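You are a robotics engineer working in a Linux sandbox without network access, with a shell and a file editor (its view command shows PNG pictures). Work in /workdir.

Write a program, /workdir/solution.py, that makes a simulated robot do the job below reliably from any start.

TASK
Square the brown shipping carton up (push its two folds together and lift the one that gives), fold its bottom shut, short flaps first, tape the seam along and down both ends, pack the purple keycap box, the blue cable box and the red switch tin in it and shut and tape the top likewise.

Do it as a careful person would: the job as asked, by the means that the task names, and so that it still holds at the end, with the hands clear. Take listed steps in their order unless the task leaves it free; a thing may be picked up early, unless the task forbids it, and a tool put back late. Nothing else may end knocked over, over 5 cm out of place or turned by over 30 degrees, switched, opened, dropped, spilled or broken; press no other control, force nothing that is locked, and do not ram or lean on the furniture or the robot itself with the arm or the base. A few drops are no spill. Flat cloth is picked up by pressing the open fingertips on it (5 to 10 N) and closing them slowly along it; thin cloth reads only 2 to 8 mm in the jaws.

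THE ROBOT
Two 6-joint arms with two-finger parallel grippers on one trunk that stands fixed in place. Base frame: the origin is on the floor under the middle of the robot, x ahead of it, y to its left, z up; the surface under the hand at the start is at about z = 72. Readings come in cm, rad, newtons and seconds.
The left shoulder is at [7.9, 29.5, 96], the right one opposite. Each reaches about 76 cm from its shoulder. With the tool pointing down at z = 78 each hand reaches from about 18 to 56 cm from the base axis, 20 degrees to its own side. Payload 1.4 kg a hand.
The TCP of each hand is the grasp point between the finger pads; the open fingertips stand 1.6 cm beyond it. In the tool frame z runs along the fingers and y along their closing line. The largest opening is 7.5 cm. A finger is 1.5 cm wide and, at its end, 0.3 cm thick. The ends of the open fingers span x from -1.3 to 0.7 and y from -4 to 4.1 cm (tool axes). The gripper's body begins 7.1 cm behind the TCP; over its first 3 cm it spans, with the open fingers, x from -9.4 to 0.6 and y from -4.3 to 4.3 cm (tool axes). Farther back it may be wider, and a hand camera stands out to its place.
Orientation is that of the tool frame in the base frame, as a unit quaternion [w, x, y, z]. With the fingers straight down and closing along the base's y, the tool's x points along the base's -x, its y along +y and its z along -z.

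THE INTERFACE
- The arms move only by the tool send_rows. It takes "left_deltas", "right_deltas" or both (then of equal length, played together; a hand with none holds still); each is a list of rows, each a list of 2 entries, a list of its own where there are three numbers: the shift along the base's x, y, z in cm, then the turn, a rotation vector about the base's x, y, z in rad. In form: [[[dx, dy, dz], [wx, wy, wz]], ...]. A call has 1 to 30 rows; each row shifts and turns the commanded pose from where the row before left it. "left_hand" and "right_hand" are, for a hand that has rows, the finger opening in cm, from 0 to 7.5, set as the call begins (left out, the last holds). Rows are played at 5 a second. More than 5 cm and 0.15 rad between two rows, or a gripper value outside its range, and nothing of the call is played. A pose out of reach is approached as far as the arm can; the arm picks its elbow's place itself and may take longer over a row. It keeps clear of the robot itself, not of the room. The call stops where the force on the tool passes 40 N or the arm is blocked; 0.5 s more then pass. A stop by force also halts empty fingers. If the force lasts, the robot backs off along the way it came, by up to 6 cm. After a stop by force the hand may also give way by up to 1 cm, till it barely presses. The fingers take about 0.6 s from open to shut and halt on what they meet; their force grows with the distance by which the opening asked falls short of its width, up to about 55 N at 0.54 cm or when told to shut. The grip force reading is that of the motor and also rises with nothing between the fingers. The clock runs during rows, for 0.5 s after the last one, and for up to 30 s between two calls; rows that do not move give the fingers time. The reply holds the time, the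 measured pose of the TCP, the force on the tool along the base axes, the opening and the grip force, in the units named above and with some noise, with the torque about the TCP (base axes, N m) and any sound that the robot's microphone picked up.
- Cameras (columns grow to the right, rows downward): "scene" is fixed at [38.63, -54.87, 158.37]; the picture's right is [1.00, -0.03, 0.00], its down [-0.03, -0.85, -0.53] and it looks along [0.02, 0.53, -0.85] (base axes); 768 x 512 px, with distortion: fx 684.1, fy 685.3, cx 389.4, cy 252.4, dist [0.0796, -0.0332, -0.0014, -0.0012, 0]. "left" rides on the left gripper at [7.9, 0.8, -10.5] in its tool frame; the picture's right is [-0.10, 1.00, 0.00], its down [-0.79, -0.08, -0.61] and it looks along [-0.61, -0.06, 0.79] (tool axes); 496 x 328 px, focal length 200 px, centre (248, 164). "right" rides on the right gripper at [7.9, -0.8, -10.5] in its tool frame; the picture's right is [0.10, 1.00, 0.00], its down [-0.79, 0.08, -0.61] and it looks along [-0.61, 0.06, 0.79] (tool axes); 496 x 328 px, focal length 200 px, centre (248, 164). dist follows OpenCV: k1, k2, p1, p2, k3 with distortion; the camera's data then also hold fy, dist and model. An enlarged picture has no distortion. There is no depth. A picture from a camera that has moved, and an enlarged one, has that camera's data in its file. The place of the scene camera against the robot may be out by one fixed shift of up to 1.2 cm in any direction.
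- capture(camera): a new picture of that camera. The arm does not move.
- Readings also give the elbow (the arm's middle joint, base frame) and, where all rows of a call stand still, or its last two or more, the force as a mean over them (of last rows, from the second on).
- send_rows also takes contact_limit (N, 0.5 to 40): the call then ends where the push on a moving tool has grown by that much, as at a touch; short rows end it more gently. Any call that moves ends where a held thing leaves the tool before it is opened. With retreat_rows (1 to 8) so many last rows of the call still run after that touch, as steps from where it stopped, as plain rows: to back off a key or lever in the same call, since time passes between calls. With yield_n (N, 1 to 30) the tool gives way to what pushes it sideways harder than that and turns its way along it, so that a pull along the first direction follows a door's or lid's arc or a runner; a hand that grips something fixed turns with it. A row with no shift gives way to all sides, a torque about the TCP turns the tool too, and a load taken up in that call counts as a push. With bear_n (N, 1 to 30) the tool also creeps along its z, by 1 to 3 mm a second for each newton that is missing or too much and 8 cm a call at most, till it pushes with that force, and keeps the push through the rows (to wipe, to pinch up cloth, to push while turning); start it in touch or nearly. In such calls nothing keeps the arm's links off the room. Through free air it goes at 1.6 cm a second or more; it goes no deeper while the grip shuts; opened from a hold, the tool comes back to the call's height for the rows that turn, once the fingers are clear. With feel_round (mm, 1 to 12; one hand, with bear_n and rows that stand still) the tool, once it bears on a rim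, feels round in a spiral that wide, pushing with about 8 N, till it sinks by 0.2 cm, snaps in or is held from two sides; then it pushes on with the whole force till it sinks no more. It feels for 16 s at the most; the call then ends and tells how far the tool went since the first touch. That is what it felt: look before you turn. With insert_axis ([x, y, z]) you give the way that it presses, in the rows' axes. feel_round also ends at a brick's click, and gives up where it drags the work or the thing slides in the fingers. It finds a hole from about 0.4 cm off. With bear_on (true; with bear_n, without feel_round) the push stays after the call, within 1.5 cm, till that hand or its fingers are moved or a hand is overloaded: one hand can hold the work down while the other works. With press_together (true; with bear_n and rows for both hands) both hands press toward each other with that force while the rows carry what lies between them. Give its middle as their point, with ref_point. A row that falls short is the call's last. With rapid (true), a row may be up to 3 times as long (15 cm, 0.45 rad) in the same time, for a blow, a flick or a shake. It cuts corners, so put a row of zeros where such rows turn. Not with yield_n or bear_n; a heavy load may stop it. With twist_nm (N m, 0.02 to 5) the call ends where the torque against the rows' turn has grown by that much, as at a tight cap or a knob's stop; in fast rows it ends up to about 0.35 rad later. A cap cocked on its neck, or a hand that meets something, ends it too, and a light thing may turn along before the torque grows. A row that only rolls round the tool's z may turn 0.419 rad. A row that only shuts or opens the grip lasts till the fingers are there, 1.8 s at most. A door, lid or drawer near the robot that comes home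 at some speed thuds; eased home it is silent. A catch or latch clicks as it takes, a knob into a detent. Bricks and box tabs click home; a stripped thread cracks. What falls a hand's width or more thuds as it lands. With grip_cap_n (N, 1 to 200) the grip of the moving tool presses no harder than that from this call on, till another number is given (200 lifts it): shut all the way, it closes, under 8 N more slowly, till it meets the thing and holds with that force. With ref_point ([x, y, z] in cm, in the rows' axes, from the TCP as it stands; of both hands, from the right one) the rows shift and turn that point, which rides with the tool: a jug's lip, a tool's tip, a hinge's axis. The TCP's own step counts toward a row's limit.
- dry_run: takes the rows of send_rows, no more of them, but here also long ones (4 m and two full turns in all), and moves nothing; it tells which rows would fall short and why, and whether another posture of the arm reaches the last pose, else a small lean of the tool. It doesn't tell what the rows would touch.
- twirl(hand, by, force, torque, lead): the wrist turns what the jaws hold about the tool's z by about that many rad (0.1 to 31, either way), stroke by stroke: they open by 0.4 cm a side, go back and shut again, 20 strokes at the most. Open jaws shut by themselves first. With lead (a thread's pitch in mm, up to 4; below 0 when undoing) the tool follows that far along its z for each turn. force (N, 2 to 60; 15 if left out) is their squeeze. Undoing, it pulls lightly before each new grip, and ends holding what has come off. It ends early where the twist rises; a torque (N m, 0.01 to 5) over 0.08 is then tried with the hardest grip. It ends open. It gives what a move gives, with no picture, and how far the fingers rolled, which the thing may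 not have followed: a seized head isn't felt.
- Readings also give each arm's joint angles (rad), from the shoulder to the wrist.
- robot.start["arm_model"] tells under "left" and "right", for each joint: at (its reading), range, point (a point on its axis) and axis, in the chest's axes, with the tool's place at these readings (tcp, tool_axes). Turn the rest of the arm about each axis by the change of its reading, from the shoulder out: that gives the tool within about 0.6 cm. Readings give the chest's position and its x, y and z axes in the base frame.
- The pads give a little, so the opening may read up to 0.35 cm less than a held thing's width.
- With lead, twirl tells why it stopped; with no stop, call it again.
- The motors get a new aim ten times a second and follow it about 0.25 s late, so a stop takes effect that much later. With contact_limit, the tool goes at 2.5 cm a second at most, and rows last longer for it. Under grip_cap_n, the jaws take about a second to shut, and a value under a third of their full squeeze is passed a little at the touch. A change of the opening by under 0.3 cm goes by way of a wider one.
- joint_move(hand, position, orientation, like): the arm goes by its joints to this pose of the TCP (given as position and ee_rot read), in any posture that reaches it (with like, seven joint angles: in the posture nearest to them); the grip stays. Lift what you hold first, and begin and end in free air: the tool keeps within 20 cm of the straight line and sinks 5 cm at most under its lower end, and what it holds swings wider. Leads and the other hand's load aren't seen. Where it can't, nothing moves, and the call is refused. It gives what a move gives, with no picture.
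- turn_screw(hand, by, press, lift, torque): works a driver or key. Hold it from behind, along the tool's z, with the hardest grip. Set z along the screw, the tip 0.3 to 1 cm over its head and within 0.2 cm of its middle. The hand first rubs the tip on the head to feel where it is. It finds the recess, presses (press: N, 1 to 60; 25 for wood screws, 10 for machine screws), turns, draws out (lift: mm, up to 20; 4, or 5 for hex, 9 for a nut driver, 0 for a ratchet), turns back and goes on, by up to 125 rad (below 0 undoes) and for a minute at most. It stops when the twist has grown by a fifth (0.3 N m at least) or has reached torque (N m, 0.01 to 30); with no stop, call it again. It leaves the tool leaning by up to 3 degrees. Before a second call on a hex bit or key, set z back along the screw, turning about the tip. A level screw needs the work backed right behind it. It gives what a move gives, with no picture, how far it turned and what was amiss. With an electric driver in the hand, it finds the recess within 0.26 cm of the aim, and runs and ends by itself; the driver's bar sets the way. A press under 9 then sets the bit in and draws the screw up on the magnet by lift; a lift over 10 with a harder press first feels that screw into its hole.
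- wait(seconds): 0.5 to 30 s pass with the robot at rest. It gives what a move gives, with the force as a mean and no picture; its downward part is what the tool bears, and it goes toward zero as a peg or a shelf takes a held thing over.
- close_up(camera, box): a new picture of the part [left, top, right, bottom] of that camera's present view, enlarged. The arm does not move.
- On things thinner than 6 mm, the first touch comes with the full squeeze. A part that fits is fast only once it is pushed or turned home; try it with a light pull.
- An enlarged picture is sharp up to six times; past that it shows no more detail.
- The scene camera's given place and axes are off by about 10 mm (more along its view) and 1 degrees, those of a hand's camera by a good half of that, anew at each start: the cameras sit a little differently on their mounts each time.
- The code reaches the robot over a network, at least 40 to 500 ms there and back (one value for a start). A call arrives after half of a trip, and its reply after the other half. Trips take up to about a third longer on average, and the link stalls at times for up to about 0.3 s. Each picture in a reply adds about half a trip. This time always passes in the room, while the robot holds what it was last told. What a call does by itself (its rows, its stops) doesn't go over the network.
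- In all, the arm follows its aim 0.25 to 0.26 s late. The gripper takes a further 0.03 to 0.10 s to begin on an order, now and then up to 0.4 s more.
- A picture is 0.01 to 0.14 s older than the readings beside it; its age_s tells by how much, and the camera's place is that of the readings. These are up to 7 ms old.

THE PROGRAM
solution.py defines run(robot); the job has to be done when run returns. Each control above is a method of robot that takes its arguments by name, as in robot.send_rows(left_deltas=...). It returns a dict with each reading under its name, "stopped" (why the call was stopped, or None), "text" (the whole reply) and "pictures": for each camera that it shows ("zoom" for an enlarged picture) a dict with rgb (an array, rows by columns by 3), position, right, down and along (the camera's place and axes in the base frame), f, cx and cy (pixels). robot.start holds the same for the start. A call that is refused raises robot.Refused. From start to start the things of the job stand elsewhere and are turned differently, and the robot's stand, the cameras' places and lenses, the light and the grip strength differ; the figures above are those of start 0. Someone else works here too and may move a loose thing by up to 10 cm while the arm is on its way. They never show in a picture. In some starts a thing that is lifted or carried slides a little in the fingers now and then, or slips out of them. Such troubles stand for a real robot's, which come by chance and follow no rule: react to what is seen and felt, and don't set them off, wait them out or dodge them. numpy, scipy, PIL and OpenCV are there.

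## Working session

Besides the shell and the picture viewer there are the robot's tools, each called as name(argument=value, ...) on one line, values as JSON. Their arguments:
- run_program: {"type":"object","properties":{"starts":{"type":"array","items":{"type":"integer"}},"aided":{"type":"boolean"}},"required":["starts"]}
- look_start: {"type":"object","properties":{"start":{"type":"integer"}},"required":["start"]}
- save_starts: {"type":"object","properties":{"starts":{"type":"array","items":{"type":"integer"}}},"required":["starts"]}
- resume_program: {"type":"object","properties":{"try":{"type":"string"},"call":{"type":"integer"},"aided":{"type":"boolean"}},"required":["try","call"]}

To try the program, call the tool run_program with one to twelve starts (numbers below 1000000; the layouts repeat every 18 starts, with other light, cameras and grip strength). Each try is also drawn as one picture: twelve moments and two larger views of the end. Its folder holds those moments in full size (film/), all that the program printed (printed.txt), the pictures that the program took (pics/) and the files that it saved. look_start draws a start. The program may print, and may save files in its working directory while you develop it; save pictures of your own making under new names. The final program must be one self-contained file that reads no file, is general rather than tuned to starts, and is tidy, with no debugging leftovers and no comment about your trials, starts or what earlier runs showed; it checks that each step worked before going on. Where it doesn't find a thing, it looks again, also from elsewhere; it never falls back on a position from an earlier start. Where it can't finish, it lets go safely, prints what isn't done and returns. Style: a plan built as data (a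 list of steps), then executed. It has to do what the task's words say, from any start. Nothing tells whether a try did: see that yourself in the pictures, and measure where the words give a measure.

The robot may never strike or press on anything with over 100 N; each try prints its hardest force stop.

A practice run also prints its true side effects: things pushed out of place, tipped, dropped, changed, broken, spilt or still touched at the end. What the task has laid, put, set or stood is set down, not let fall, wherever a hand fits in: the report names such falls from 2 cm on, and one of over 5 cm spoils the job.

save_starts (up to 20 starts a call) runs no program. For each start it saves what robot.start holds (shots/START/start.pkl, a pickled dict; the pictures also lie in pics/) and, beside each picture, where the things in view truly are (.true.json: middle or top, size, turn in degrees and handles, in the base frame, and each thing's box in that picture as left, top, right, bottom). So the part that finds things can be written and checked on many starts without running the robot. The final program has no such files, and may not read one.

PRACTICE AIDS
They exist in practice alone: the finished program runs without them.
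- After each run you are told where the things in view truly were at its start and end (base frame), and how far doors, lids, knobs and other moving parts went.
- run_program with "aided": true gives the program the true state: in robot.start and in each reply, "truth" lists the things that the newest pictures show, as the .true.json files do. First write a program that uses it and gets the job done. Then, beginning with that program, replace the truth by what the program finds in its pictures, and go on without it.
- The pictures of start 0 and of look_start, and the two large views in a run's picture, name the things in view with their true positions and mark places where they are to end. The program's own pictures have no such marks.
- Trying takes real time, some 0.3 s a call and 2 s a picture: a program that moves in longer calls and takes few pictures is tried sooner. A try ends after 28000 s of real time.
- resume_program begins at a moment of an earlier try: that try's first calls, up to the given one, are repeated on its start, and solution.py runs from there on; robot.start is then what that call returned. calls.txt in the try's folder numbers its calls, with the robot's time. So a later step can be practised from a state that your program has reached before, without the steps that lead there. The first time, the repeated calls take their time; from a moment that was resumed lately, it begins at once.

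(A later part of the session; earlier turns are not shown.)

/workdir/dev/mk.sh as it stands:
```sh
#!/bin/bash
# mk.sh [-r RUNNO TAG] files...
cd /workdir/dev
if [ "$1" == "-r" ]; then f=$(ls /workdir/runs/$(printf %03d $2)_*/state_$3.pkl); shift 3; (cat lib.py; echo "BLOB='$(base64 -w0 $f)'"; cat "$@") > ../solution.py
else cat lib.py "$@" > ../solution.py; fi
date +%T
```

```bash
cd /workdir/src; wc -l *.py; cat mk.sh; cat a_geom.py b_arms.py
```

```text
  112 a_geom.py
  280 b_arms.py
  133 c_things.py
  331 d_vision.py
   63 dbg.py
  116 e_job.py
   13 ed.py
  116 f_see.py
   16 fake.py
  109 g_items.py
   43 h_gun.py
  107 i_square.py
    5 t1.py
    4 t2.py
 1448 total
#!/bin/bash
# mk.sh [-r RUNDIR TAG] test.py   (dev build)
cd /workdir/src
B=""
if [ "$1" == "-r" ]; then f=$(ls /workdir/runs/$2*/state_$3.pkl); shift 3; B="BLOB='$(python3 -c "import zlib,base64;print(base64.b64encode(zlib.compress(open('$f','rb').read())).decode())")'"; fi
(cat [a-z]_*.py dbg.py; echo "$B"; cat "$@") > ../solution.py
python3 -m py_compile ../solution.py; date +%T
"""Square a flat carton, fold and tape its bottom, pack three things in it, fold and tape its top.

Lengths are in cm, forces in newtons, joint angles in radians and all other angles in degrees.
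A pose is (position, rotation matrix). A goal is a pose, with the push of the tool as an optional third entry.
"""
import re
from dataclasses import dataclass, field, replace

import cv2
import numpy as np
from scipy.optimize import lsq_linear
from scipy.spatial.transform import Rotation

X, Y, Z = np.eye(3)
DOWN = np.diag([-1., 1, -1])
BOARD = 72.9                # the work frame is calibrated so that the packing board's top lies at this height


class Trouble(Exception):
    """A step did not work."""


# ---------------------------------------------------------------- geometry

def vec(*values):
    return np.array(values, float)


def norm(v):
    return float(np.linalg.norm(v))


def unit(v):
    return np.asarray(v, float) / norm(v)


def sin(angle):
    return np.sin(np.radians(angle))


def cos(angle):
    return np.cos(np.radians(angle))


def wrap(angle, period=360):
    return (angle + period / 2) % period - period / 2


def bearing(v):
    return np.degrees(np.arctan2(v[1], v[0]))


def ramp(x, zero, one):
    return np.clip((x - zero) / (one - zero), 0, 1)


def rx(a):
    return np.array([[1, 0, 0], [0, cos(a), -sin(a)], [0, sin(a), cos(a)]])


def ry(a):
    return np.array([[cos(a), 0, sin(a)], [0, 1, 0], [-sin(a), 0, cos(a)]])


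def rz(a):
    return np.array([[cos(a), -sin(a), 0], [sin(a), cos(a), 0], [0, 0, 1]])


def spin(turn):
    """Rotation matrix of a rotation vector in degrees."""
    return cv2.Rodrigues(np.radians(np.asarray(turn, float)))[0]


def rotvec(R):
    return Rotation.from_matrix(R).as_rotvec()


def frame(z, x):
    z = unit(z)
    x = unit(x - z * (x @ z))
    return np.column_stack([x, np.cross(z, x), z])


def between(a, b, t):
    return a[0] + (b[0] - a[0]) * t, spin(np.degrees(rotvec(b[1] @ a[1].T)) * t) @ a[1]


def tip(point, R, push=(0, 0, 0)):
    """The goal that puts the fingertips at a point and has them push there."""
    return point - 1.6 * R[:, 2], R, np.r_[push, np.cross(R[:, 2] * .016, push)]


def carry(balls, p, R):
    """Balls (rows of x, y, z, radius) taken from a frame into its parent."""
    return np.c_[balls[:, :3] @ R.T + p, balls[:, 3]]


def stack(boxes):
    """Boxes (centre, axes, half size) as three arrays."""
    return tuple(np.array(part, float) for part in zip(*boxes))


def box_gap(balls, boxes):
    centres, axes, halves = boxes
    d = np.abs(np.einsum('nbi,bij->nbj', balls[:, None, :3] - centres, axes)) - halves
    return (np.linalg.norm(np.maximum(d, 0), axis=2) + np.minimum(d.max(2), 0) - balls[:, 3:]).min()


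def ball_gap(a, b):
    return (np.linalg.norm(a[:, None, :3] - b[:, :3], axis=2) - a[:, 3:] - b[:, 3]).min()


# ---------------------------------------------------------------- arms

LOW = vec(-2.58, -1.53, .42, -1.533, -1.533, -2.055)
HIGH = vec(2.58, 2.05, 3.05, 1.533, 1.533, 2.055)
STIFFNESS = vec(80, 80, 80, 10, 10, 10)             # N m per rad
CHEST = stack([((4, 0, 88), np.eye(3), (12, 42.5, 2))])


def hand_parts(gap):
    """The gripper as groups of balls in the tool frame; each group spans a convex part."""
    def finger(side, *corners):
        return [(x, side * (gap / 2 + y), z, .2) for x, z, thick in corners for y in (.2, thick - .2)]
    ends = (.5, 1.4, .4), (-.5, 1.4, .4), (.5, -.5, .7), (-2.3, -.5, .7), (.5, -2.3, 1), (-4, -2.3, 1)
    knee = (.5, -4.2, 1.8), (-3, -4.2, 1.8), (-5.8, -4.2, 1.8)
    root = (.5, -6.3, 2.6), (-3, -6.3, 2.6), (-6.3, -6.3, 2.6), (-9.6, -6.1, 2.6)
    parts = [finger(side, *knee, *rest) for side in (1, -1) for rest in (ends, root)]
    parts.append([(x, y, -8.1, 1.1) for x in (-.5, -3.2, -6, -8.7) for y in (-3.5, 0, 3.5)])
    parts.append([(-4.5, 0, z, 2.9) for z in (-11, -14)])
    parts.append([(x, 0, -12.5, .7) for x in (0, 2, 4, 6)] + [(8.9, 0, -12.3, 2)])
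    return [np.array(part) for part in parts]


class Arm:
    """One arm's kinematics and commanded state. Joint angles are those that the motors read."""

    def __init__(self, name, sign):
        self.name, self.sign = name, sign
        self.base = vec(6, 30 * sign, 96)
        self.zero, self.shift, self.mount = np.zeros(6), np.zeros(3), np.zeros(6)
        self.friction = vec(7, 21, 17, 13, 9, 11) / 1000
        self.load = None                            # weight, its centre and its balls, in the tool frame
        self.read = self.q = self.command = self.want = self.gap = None
        self.slip, self.bias, self.push = np.zeros(6), np.zeros(6), np.zeros(6)

    def chain(self, q, shift=0):
        """Points and axes of the six joints, and the tool's pose."""
        q = np.degrees(q)
        turret = rz(q[0])
        upper, fore, wrist = (turret @ ry(a) for a in (q[1], q[1] + q[2] - 90, q[1] + q[2] + q[3] - 90))
        R = wrist @ rz(q[4]) @ rx(q[5]) @ ry(90)
        points = np.cumsum([self.base + shift, turret[:, 0] * 2, upper[:, 2] * 26.4, fore @ (24.5, 0, 6),
                            wrist[:, 0] * 7.4, np.zeros(3)], axis=0)
        axes = np.array([Z, *[turret[:, 1]] * 3, wrist[:, 2], R[:, 2]])
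        return points, axes, (points[5] + R @ (4.4, 0, 16.63), R)

    def inverse(self, p, R):
        w = p - R @ (4.4, 0, 16.63) - self.base
        M = rz(-bearing(w)) @ R @ ry(-90)
        pitch = (np.arctan2(-M[2, 0], M[0, 0]) + 2) % (2 * np.pi) - 2
        out, up = np.hypot(w[0], w[1]) - 2 - 7.4 * np.cos(pitch), w[2] + 7.4 * np.sin(pitch)
        upper, fore = 26.4, np.hypot(24.5, 6)
        bend = np.arccos(np.clip((out ** 2 + up ** 2 - upper ** 2 - fore ** 2) / (2 * upper * fore), -1, 1))
        shoulder = np.arctan2(out, up) - np.arctan2(fore * np.sin(bend), upper + fore * np.cos(bend))
        elbow = bend + np.arctan2(6, 24.5)
        return vec(np.arctan2(w[1], w[0]), shoulder, elbow, pitch + np.pi / 2 - shoulder - elbow,
                   np.arcsin(np.clip(M[1, 0], -1, 1)), np.arctan2(-M[1, 2], M[1, 1]))

    def place(self, q):
        """Where the tool truly is at these readings."""
        return self.chain(q + self.zero, self.shift)[2]

    def jacobian(self, q, at=None):
        points, axes, (p, _) = self.chain(q + self.zero, self.shift)
        return np.c_[np.cross(axes, ((p if at is None else at) - points) / 100), axes].T

    def limits(self):
        return np.maximum(LOW, LOW - .03 - self.zero), np.minimum(HIGH, HIGH + .03 - self.zero)

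    def margin(self, goal):
        """How far the joints stay from their ends at a pose; below zero it is out of reach."""
        q = self.inverse(goal[0] - self.shift, goal[1]) - self.zero
        low, high = self.limits()
        return min((q - low).min(), (high - q).min())

    def joints(self, goal):
        """Readings for a true pose. At a joint's end the tool leans rather than miss its place."""
        p, R = goal[:2]
        low, high = self.limits()
        free = self.inverse(p - self.shift, R) - self.zero
        q = np.clip(free, low, high)
        weight = vec(1, 1, 1, .02, .02, .02)
        for _ in range(8 if (q != free).any() else 0):
            now = self.place(q)
            miss = np.r_[(p - now[0]) / 100, rotvec(R @ now[1].T)] * weight
            system = np.vstack([self.jacobian(q) * weight[:, None], np.eye(6) * .005])
            q = q + lsq_linear(system, np.r_[miss, np.zeros(6)], (low - q - 1e-9, high - q + 1e-9), method='bvls').x
        return q

    def parts(self, q, gap=None):
        """Hand, links and load as groups of balls."""
        points, axes, pose = self.chain(q + self.zero, self.shift)
        _, shoulder, elbow, wrist, yoke, _ = points
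        ridge = elbow + unit(np.cross(wrist - elbow, axes[1])) * 6
        links = [[(*yoke, 3.8), (*(yoke + axes[4] * 6.5), 4), (*wrist, 4.5)],
                 [(*p, 3.5) for p in np.linspace(wrist, ridge, 6)],
                 [(*p, 4.5) for p in np.linspace(shoulder, elbow, 6)] + [(*ridge, 4.5)]]
        tool = hand_parts(self.gap if gap is None else gap) + ([self.load[2]] if self.load else [])
        return [carry(part, *pose) for part in tool] + [np.array(link) for link in links]

    def balls(self, q, gap=None):
        return np.vstack(self.parts(q, gap))

    def weight(self, R):
        """The wrench that bears the load."""
        if not self.load:
            return np.zeros(6)
        return np.r_[Z, np.cross(R @ self.load[1] / 100, Z)] * self.load[0]

    def aim(self, pose, push):
        """The command that brings the soft joints to a pose against friction, load and the wanted push."""
        q = self.joints(pose)
        self.slip = np.clip(self.slip + (q - self.q) / .004, -1, 1)
        self.q, self.want, self.push = q, pose, push
        lead = self.slip * self.friction + self.bias + self.jacobian(q).T @ (push + self.weight(pose[1])) / STIFFNESS
        return self.chain(np.clip(q + lead, LOW, HIGH))[2]

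    def felt(self, at):
        """The force that the tool puts on the world at a point, from the lag of the joints."""
        torque = (self.inverse(*self.command) - self.read - self.slip * self.friction / 2) * STIFFNESS
        torque -= self.jacobian(self.read).T @ self.weight(self.pose[1])
        trust = 1 / (self.friction * STIFFNESS)
        return np.linalg.lstsq(self.jacobian(self.read, at)[:3].T * trust[:, None], torque * trust, rcond=None)[0]

    def sync(self):
        """Take the measured pose as the commanded one."""
        self.q, self.command, self.want = self.read, self.chain(self.read)[2], self.pose
        self.slip, self.bias, self.push = np.zeros(6), np.zeros(6), np.zeros(6)

    def by(self, shift, turn=np.eye(3)):
        return self.want[0] + shift, turn @ self.want[1]

    @property
    def pose(self):
        return self.place(self.read)

    @property
    def tip(self):
        p, R = self.pose
        return p + 1.6 * R[:, 2]

    @property
    def away(self):
        """A pose out at the side, clear of the work and of the cameras' view."""
        return self.place(vec(self.sign * .7, -.25, 1.65, 1.15, 0, 0))


class Body:
    """Both arms, moved together through the robot's calls."""

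    def __init__(self, robot):
        self.robot = robot
        self.left, self.right = self.arms = Arm('left', 1), Arm('right', -1)
        self.heard = []
        self.note(robot.start)
        for arm in self.arms:
            arm.sync()

    def note(self, reply):
        for arm in self.arms:
            if arm.name + '_position' in reply:
                R = Rotation.from_quat(np.roll(reply[arm.name + '_ee_rot'], -1)).as_matrix()
                arm.read = arm.inverse(vec(*reply[arm.name + '_position']), R)
                arm.gap = reply[arm.name + '_finger_gap']
        for sounds in re.findall(r'heard: (.*)', reply.get('text', '')):
            self.heard += re.findall(r'\w+', sounds)
        return reply

    def call(self, name, **arguments):
        return self.note(getattr(self.robot, name)(**arguments))

    def other(self, arm):
        return self.right if arm is self.left else self.left

    def play(self, paths, grips=None):
        """Send lists of commanded poses, one list for each moving arm."""
        rows = {arm: [arm.command] for arm in paths}
        for poses in zip(*paths.values()):
            last = [rows[arm][-1] for arm in paths]
            n = 1 + int(max(max(norm(b[0] - a[0]) / 4.8, norm(rotvec(b[1] @ a[1].T)) / .145)
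                            for a, b in zip(last, poses)))
            for arm, a, b in zip(paths, last, poses):
                rows[arm] += [between(a, b, (i + 1) / n) for i in range(n)]
        arguments = {arm.name + '_hand': float(gap) for arm, gap in (grips or {}).items()}
        for arm, poses in rows.items():
            arguments[arm.name + '_deltas'] = [[(b[0] - a[0]).tolist(), rotvec(b[1] @ a[1].T).tolist()]
                                               for a, b in zip(poses, poses[1:31])]
        reply = self.call('send_rows', **arguments)
        short = re.search(r'(?:stopped in|as far as the arm can:) rows? (\d+)', reply['text'])
        done = int(short.group(1)) if short else 30
        for arm, poses in rows.items():
            arm.command = poses[min(done, len(poses) - 1)]
        if reply['stopped'] or short:
            let_go = 'left the tool' in reply['text'] and not any(arm.load for arm in paths)
            for arm in paths:
                if not reply['stopped']:
                    self.reset(arm)
                arm.command = arm.chain(arm.read)[2]
                if not let_go:
                    arm.sync()
            if not let_go:
                raise Trouble(reply['stopped'] or 'a move fell short')
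        rest = {arm: poses[done + 1:] for arm, poses in rows.items()}
        if any(rest.values()):
            self.play(rest)

    def reset(self, arm):
        """Bring an arm's commanded pose back to its measured one."""
        p, R = arm.chain(arm.read)[2]
        try:
            self.call('joint_move', hand=arm.name, position=p.tolist(),
                      orientation=np.roll(Rotation.from_matrix(R).as_quat(), 1).tolist())
        except self.robot.Refused:
            pass

    def move(self, goals, grips=None, step=3., turn=6.5, hold=1):
        """Go straight through goals (one or a list for each arm), by at most so much a row."""
        goals = {arm: goal if isinstance(goal, list) else [goal] for arm, goal in goals.items()}
        for arm in grips or {}:
            goals.setdefault(arm, [(*arm.want, arm.push)])
        paths = {arm: [] for arm in goals}
        for i in range(max(map(len, goals.values()))):
            legs = {}
            for arm, way in goals.items():
                p, R, *push = way[min(i, len(way) - 1)]
                legs[arm] = arm.want, (p, R), arm.push, np.r_[(*push, np.zeros(6))][:6]
            n = max(max(norm(b[0] - a[0]) / step, np.degrees(norm(rotvec(b[1] @ a[1].T))) / turn, norm(g - f) / 2.5)
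                    for a, b, f, g in legs.values())
            shares = np.linspace(0, 1, int(n - 1e-6) + 2)[1:]
            for arm, (a, b, f, g) in legs.items():
                paths[arm] += [arm.aim(between(a, b, t), f + (g - f) * t) for t in shares]
        self.play({arm: path + path[-1:] * hold for arm, path in paths.items()}, grips)

    def grip(self, arm, gap):
        self.move({}, {arm: gap}, hold=4)

    def settle(self, *arms):
        """Take out what the joints' friction has left of a move in free air."""
        off = [arm for arm in arms if norm(arm.pose[0] - arm.place(arm.q)[0]) > .2]
        for arm in off:
            miss = arm.q - arm.read
            large = np.abs(miss) > vec(2, 2, 2, 4, 4, 4) / 1000
            arm.slip = np.where(large, np.sign(miss), arm.slip)
            arm.bias = np.clip(arm.bias + large * miss * .8, -arm.friction, arm.friction)
        if off:
            self.play({arm: [arm.aim(arm.want, arm.push)] * 2 for arm in off})

    def room(self, arm, q, boxes, gap=None):
        """The least clearance of an arm from boxes, the chest and the other arm."""
        balls, other = arm.balls(q, gap), self.other(arm)
        return min(box_gap(balls, boxes), box_gap(balls[:-7], CHEST), ball_gap(balls, other.balls(other.q)) - 4)

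    def travel(self, arm, goal, boxes, gap=None):
        """Go to a pose by the joints, round whatever is in the way."""
        start, end = arm.q, arm.joints(goal)
        wide = max(arm.gap, gap or 0)
        first, last = (min(self.room(arm, q, boxes, wide) - .3, 2) for q in (start, end))

        def spread(way, pace):
            return np.vstack([np.linspace(a, b, int(np.abs((b - a) * (2, 2, 2, 1, 1, 1)).max() / pace) + 2)[1:]
                              for a, b in zip(way, way[1:])])

        def clear(way):
            steps = spread(way, .08)
            return all(self.room(arm, q, boxes, wide) > min(2, first + 4 * norm(q - start), last + 4 * norm(q - end))
                       for q in np.vstack([steps[2::5], steps]))
        rng = np.random.default_rng(0)
        for attempt in range(400):
            way = [start, end]
            if attempt:
                reach = min(.25 + attempt / 80, 1)
                lift = vec(0, -.7, 0, 0, 0, 0) * rng.random() + rng.normal(size=6) * vec(.25, .15, .3, .4, .3, .3)
                way[1:1] = [np.clip(start + (end - start) * t + (lift + rng.normal(size=6) * .1) * reach, *arm.limits())
                            for t in (rng.uniform(0, .4), rng.uniform(.6, 1))]
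            if clear(way):
                arm.bias = np.zeros(6)
                path = [arm.aim(arm.place(q), np.zeros(6)) for q in spread(way, .13)]
                return self.play({arm: path + path[-1:]}, None if gap is None else {arm: gap})
        raise Trouble(f'no free way for the {arm.name} arm')
```

```bash
cd /workdir/src; cat c_things.py e_job.py dbg.py
```

```text
# ---------------------------------------------------------------- the things' shapes

RIGHT_END, FAR_SIDE, LEFT_END, NEAR_SIDE = range(4)
CARD, FLAP = .35, 7.6                               # thickness of the card, length of a flap


@dataclass
class Carton:
    """The carton. Its axes are across (away from the robot), along (to the left) and up.

    It is 'lying' on a long wall with its upper flaps toward the robot, 'standing' on its lower flaps,
    or 'upright' on its taped bottom. Flaps are numbered as the walls are, and shut at 90 degrees.
    """
    x: float
    y: float
    turn: float
    stance: str = 'lying'
    corner: float = 178.
    flaps: np.ndarray = field(default_factory=lambda: np.zeros(4))
    lean: np.ndarray = field(default_factory=lambda: np.zeros(3))   # lift, and tilts about x and y

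    @property
    def axes(self):
        return rz(self.turn)

    @property
    def centre(self):
        """The middle of the walls. While it lies, x and y are those of the wall on the board."""
        if self.stance == 'lying':
            return self.at(0, 7.5 * cos(self.corner), CARD + 7.5 * sin(self.corner))
        return self.at(0, 0, -4.8)

    def at(self, across, along, up):
        """A point, with its height from the upper rim, or from the board while the carton lies."""
        rim = {'lying': 0, 'standing': 9.6 + FLAP, 'upright': 9.85}[self.stance]
        return vec(self.x, self.y, BOARD + rim + self.lean[0]) + self.axes @ (across, along, up)

    def local(self, point):
        return (point - self.at(0, 0, 0)) @ self.axes

    def wall(self, i):
        """In the carton's axes: middle, axes (along, inward, up), half length and half height of a wall."""
        d, e = vec(sin(self.corner), cos(self.corner), 0) * 7.5, Y * 10.5
        a, b = [-d - e, d - e, d + e, e - d, -d - e][i:i + 2]
        t = unit(b - a)
        axes = np.column_stack([t, (-t[1], t[0], 0), Z])
        return ((a + b) / 2 - axes[:, 1] * CARD / 2, axes, *((10.5, 4.8) if i % 2 else (7.5, 4.4)))

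    def hinge(self, i):
        """An upper flap's hinge: its middle, the axis that folds it in, and the inward direction."""
        middle, axes, _, height = self.wall(i)
        return self.centre + self.axes @ middle + Z * height, -self.axes @ axes[:, 0], self.axes @ axes[:, 1]

    def boxes(self):
        R = spin((*self.lean[1:], 0)) @ self.axes @ ry(-90 * (self.stance == 'lying'))
        centre, panels = self.centre, []
        for i in range(4):
            middle, axes, length, height = self.wall(i)
            panels.append((middle, axes, (length, CARD / 2, height)))
            for side, angle in (1, self.flaps[i]), (-1, 90 * (self.stance == 'upright')):
                bent = axes @ rx(-side * angle)
                panels.append((middle + side * (Z * height + bent[:, 2] * FLAP / 2), bent,
                               (length - (.1 if i % 2 else .3), CARD / 2, FLAP / 2)))
        return [(centre + R @ m, R @ axes, half) for m, axes, half in panels]


def disc(centre, radius, height):
    """An upright cylinder as six crossed boxes."""
    return [(centre, rz(a), (radius * .975, radius * .26, height / 2)) for a in range(0, 180, 30)]


@dataclass
class Item:
    """A thing to pack: its name, colour and size, where it goes along the carton, and where it was last seen."""
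    name: str
    tone: str
    size: tuple
    slot: float
    x: float = None
    y: float = None
    turn: float = 0.
    lean: np.ndarray = field(default_factory=lambda: np.zeros(3))

    @property
    def round(self):
        return self.size[0] == self.size[1]

    @property
    def centre(self):
        return vec(self.x, self.y, BOARD + self.lean[0] + self.size[2] / 2)

    def boxes(self):
        R = spin((*self.lean[1:], 0))
        if self.round:
            return [(c, R @ axes, half) for c, axes, half in disc(self.centre, self.size[0] / 2, self.size[2])]
        return [(self.centre, R @ rz(self.turn), vec(*self.size) / 2)]


@dataclass
class Gun:
    """The tape gun, lying on its side. Its origin is the roll's middle and its x points to the nose."""
    x: float
    y: float
    turn: float
    lean: np.ndarray = field(default_factory=lambda: np.zeros(3))
    name, tone = 'tape gun', 'red'
    ROLLER, GRIP = vec(10.8, -5.88, 0), vec(-8.25, -2.58, -.3)
    BALLS = np.array([(3 * cos(a), 3 * sin(a), 0, 3) for a in range(0, 360, 45)]
                     + [(x, -2.6, 0, 1.8) for x in (-7, -10, -13, -15, -17)]
                     + [(x, y, z, 1.3) for x, y in ((10.8, -5.9), (8.8, -3.8), (6.8, -2.8)) for z in (-1.7, 1.7)])

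    @property
    def centre(self):
        return vec(self.x, self.y, BOARD + 2.9 + self.lean[0])

    def boxes(self):
        """Its red parts: the hub's face and the handle."""
        R = rz(self.turn)
        return disc(self.centre + Z * 2.4, 3.8, .1) + [(self.centre + R @ (-12.1, -2.58, 0), R, (6.5, 1.1, 1.5))]

    def bulk(self):
        R = rz(self.turn)
        return [(self.centre + R @ m, R, half) for m, half in (
            ((0, 0, 0), (5.5, 5.5, 2.9)), ((-12.1, -2.58, 0), (6.5, 1.1, 1.5)), ((8.8, -4.2, 0), (3.3, 3, 2.9)))]


def board_rim(x, y, turn):
    """Points round the packing board's top."""
    corners = vec((-22, -38, 0), (22, -38, 0), (22, 38, 0), (-22, 38, 0), (-22, -38, 0))
    rim = [np.linspace(a, b, int(norm(b - a) / 2), endpoint=False) for a, b in zip(corners, corners[1:])]
    return np.vstack(rim) @ rz(turn).T + (x, y, BOARD)


# ---------------------------------------------------------------- the job

SHELF = vec(38, 28, BOARD)          # round here the things to pack wait, clear of the work on the carton
FOLD_AT = 43, -10, 6                # x, y and turn of the carton for folding its flaps
PACK_AT = 39.5, -4, -4              # the same for packing
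TAPING_HOLD = ry(-20) @ rz(180) @ DOWN      # the hand in the axes of the gun while it tapes


class Job:
    """What is known of the things, and the steps that work on them."""

    def __init__(self, robot):
        self.body = Body(robot)
        self.eyes = Eyes(self.body)
        self.left, self.right = self.body.arms
        self.board = self.carton = self.gun = self.gun_home = self.bare = None
        self.items = {item.name: item for item in (Item('purple keycap box', 'purple', (11.5, 5.2, 3.), -6.2),
                                                   Item('blue cable box', 'blue', (9., 5., 3.6), 6.2),
                                                   Item('red switch tin', 'red', (5.2, 5.2, 4.2), 0.))}

    # ---- getting about

    def obstacles(self, floor=BOARD + 6):
        """The carton, all that lies on the table, and whatever stands behind the board."""
        boxes = [(vec(60, 0, floor - 50), np.eye(3), (100, 200, 50))]
        if self.board is not None:
            axes = rz(self.board[2])
            behind = vec(*self.board[:2], BOARD) + axes @ (X * 25 + ry(25) @ (10, 0, 15))
            boxes += [(behind, axes @ ry(25), (10, 24, 15))] + self.carton.boxes()
        return stack(boxes)

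    def go(self, arm, goal, gap=None):
        self.body.travel(arm, goal, self.obstacles(), gap)

    def stand_back(self):
        for arm in sorted(self.body.arms, key=lambda arm: -arm.pose[0][2]):
            self.go(arm, arm.away)

    # ---- calibration

    def viewpoints(self, arm, target, count):
        """Postures that see the target with the wrist in as many different positions as can be."""
        rng, boxes, options = np.random.default_rng(1), self.obstacles(BOARD + 11), []
        for _ in range(4000):
            q = rng.uniform((-1.2, -.2, .7, -.2, -1.2, -1.9), (1.2, 1, 2.3, 1.4, 1.2, 1.9))
            R = arm.place(q)[1]
            pose = target - R @ (Eyes.SIGHT * rng.uniform(27, 36) + Eyes.LENS), R
            if (R @ Eyes.SIGHT)[2] < -.45 and arm.margin(pose) > .12 and len(options) < 150:
                q = arm.joints(pose)
                if self.body.room(arm, q, boxes) > 2:
                    options.append(q)
        chosen, information = [], np.eye(15)

        def gain(q):
            J, R = arm.jacobian(q), arm.place(q)[1]
            rows = np.block([[J[:3] * 1.75, np.eye(3), R, np.zeros((3, 3))], [J[3:], np.zeros((3, 6)), R]])
            return rows.T @ rows * 25
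        for _ in range(min(count, len(options))):
            chosen.append(max(options, key=lambda q: np.linalg.slogdet(information + gain(q))[1]))
            information = information + gain(chosen[-1])
        return sorted(chosen, key=lambda q: q[5])

    def calibrate(self):
        """Find board and flat carton, and from many views of them the errors of joints and cameras."""
        body, eyes = self.body, self.eyes
        rest = {arm: arm.read for arm in body.arms}
        self.stand_back()
        pictures, middle = [eyes.scene()], vec(42, -15, BOARD)
        eyes.learn_grey(pictures, middle)
        card = plan_view(pictures, 'card', middle, 60, BOARD + 1)
        score, x, y, turn = match(card, middle, rectangle(24.8, 36, 3), range(-60, 120, 3))
        if score < .5:
            raise Trouble('no flat carton in sight')
        plan = np.maximum(plan_view(pictures, 'board', middle, 60, BOARD), card)
        board = match(plan, middle, rectangle(44, 76, 5), range(-12, 13, 2))[1:]

        def model(x):
            self.carton = Carton(*(x[:2] + rz(x[2])[:2, 1] * 7.5), x[2])
            self.board, eyes.scene_error = x[3:6], x[6:12] + np.r_[eyes.overview.given[1][2] * x[12], 0, 0, 0]
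            for arm, errors in zip(body.arms, x[13:].reshape(2, 15)):
                arm.zero, arm.mount = np.radians(errors[:6]), errors[9:]
                arm.shift = errors[6:9] + Z * x[12] + arm.chain(rest[arm])[2][0] - arm.chain(rest[arm] + arm.zero)[2][0]
            return self.carton.boxes(), board_rim(*self.board), [eyes.true_pose(picture) for picture in fitted]
        guess = np.r_[x, y, turn, board, np.zeros(37)]
        arm_spread = [.6, .6, .8, 4, 1.7, .7] + [.4] * 3 + [.4, .4, .6, .5, .5, .5]
        spread = np.diag([2, 2, 3, 2.5, 3, 3, .9, .9, 1.3, .8, .8, .8, .3] + arm_spread * 2)
        fitted = pictures
        state = fit_edges(model, guess, spread, fitted)
        model(state.x)
        views = []
        for arm in body.arms:
            lags = [arm.friction]
            for q in self.viewpoints(arm, self.carton.centre, 8):
                self.body.travel(arm, arm.place(q), self.obstacles(BOARD + 9), 7.5)
                lags.append((arm.inverse(*arm.command) - arm.read) * arm.slip)
                views.append(eyes.hand(arm))
            arm.friction = np.clip(np.mean(lags, axis=0), .003, .03)
            self.go(arm, arm.away)
        eyes.learn_grey(views, vec(*self.board[:2], BOARD))
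        for picture in views:
            fitted = [picture]
            fit = fit_edges(model, state.x, state.spread * 1.15, fitted, spans=(36, 8), pitch=1.5)
            if fit.share > .6:
                state, pictures = fit, pictures + [picture]
        fitted = pictures
        fit = fit_edges(model, guess, spread, fitted, spans=(8, 6), start=state.x)
        model(fit.x)
        DEBUG_CAL(self, fit, pictures)
        if fit.share < .6 or min(sum(p.camera == arm.name for p in pictures) for arm in body.arms) < 4:
            raise Trouble('the cameras do not agree on where the carton lies')
        for arm in body.arms:
            arm.want = arm.place(arm.q)
        for picture in pictures:
            picture.pose = eyes.true_pose(picture)
        self.bare = cv2.medianBlur(plan_view(pictures, 'bare', SHELF, 30, BOARD - .5), 5)

import pickle, base64, time, zlib
from PIL import Image
np.set_printoptions(precision=1,suppress=True,linewidth=190)
G=dict(n=0,k=0,T={},fresh=set(),last=None)
def DEBUG_FIT(pics,uv,sup,kinds): G['last']=(pics,uv,sup,kinds)
def overlay():
    pics,uvs,sup,kinds=G['last']; out=[]; k=0
    for pic,uv in zip(pics,uvs):
        im=(pic.rgb*(.65+.35*pic.free[...,None])).astype('uint8')
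        for p in np.clip(uv,-99,9999):
            cv2.circle(im,tuple(np.rint(p*4).astype(int).tolist()),int(im.shape[1]/100),((0,255,0) if kinds[k] else (0,255,255)) if sup[k]>.4 else ((255,0,0) if kinds[k] else (255,0,255)),-1,shift=2); k+=1
        out.append(im)
    return out
def keep(name,*ims):
    for im in ims or overlay():
        G['k']+=1; Image.fromarray(getattr(im,'rgb',im)).save('v%03d_%s.jpg'%(G['k'],name),quality=90)
def DEBUG_CAL(job,fit,pics):
    say('cal',len(pics),'%.2f'%fit.share,fit.x[:6],fit.x[13:19],fit.x[28:34],truth()[:28])
_call=Body.call
def call(self,name,**k):
    G['n']+=1; r=_call(self,name,**k); G['r']=r
    if 'truth' in r:
        G['fresh']=set()
        for t in r['truth']:
            n=t['name'].replace('brown shipping carton','c'); G['T'][n]=t; G['fresh'].add(n)
    if name=='send_rows':
        extra=[l for l in r['text'].split('\n') if not l.startswith(('clock','left_','right_','chest','left joints allow','right joints allow','heard: rip'))]
        if extra: print('  [%d]'%G['n'],' | '.join(extra)[:300])
    return r
Body.call=call
def truth():
    T=G['T']; o=[]
    if 'c' not in T or 'c back wall' not in T: return ''
    f=lambda n:'' if n in G['fresh'] else '?'
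    g=lambda n:('%d%s'%(T[n]['now'],f(n)) if n in T else '-')
    return 'T%s %s %d t%d w%s b %s t %s'%(f('c')+f('c back wall'),(vec(*T['c']['centre'])+T['c back wall']['centre'])/2,wrap(T['c']['yaw']+90,180),T['c']['tilt'],g('c back wall'),*[' '.join(g('c %s %s flap'%(w,e)) for w in('right','back','left','front')) for e in('bottom','top')])
def say(*a): print('#%d'%G['n'],*a)
def st(arm,tag=''): say(tag,arm.name[0],arm.pose[0],'err',arm.pose[0]-arm.want[0],np.degrees(rotvec(arm.pose[1]@arm.want[1].T)).round(0),'felt',arm.felt(arm.tip),'gap',arm.gap)
def flat(o): return {k:v for k,v in o.__dict__.items() if k not in('body','eyes','left','right','robot','arms')}
class P(pickle.Pickler):
    def persistent_id(s,o): return o.__name__ if isinstance(o,type) and globals().get(o.__name__) is o else None
class U(pickle.Unpickler):
    def persistent_load(s,n): return globals()[n]
def dump(name,o):
    with open(name,'wb') as f: P(f).dump(o)
def save(job,tag):
    ov=job.eyes.overview; ov.rgb=ov.chroma=ov.free=None; ov.light=np.zeros(ov.light.shape,'uint8')
    dump('state_%s.pkl'%tag,([flat(o) for o in(job,job.eyes,job.body,job.left,job.right)],G['n'],G['T'])); say('SAVED',tag,'%ds'%time.process_time())
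def begin(robot):
    if 'BLOB' not in globals(): return Job(robot)
    import io
    ds,G['n'],G['T']=U(io.BytesIO(zlib.decompress(base64.b64decode(BLOB)))).load()
    job,eyes,body,l,r=os_=[c.__new__(c) for c in(Job,Eyes,Body,Arm,Arm)]
    for o,d in zip(os_,ds): o.__dict__.update(d)
    job.body=eyes.body=body; job.eyes=eyes; job.left=body.left=l; job.right=body.right=r; body.arms=(l,r); body.robot=robot
    body.call('wait',seconds=.5); return job
def DEBUG_SPOT(thing,fit):
    t=G['T'].get(thing.name,G['T'].get('red '+thing.name,{}))
    if fit is None: say('spot',thing.name,'none'); return
    bad=fit.share<.75 or (t and norm(fit.x[:2]-vec(*t['centre'][:2])-(rz(t['yaw'])[:2,:2]@(3.25,.78) if 'gun' in thing.name else 0))>1.1)
    if bad or G.get('v'): say('spot',thing.name[:4],fit.x,'%.2f'%fit.share,fit.count,t.get('centre'),t.get('yaw')); keep(thing.name[:4])
def DEBUG_CARTON(c,fit,pics):
    say('see',c.centre,'%d w%d'%(c.turn,c.corner),c.flaps.round(),'%.2f'%fit.share,fit.count,truth()); keep('c%d'%G['n'])
```

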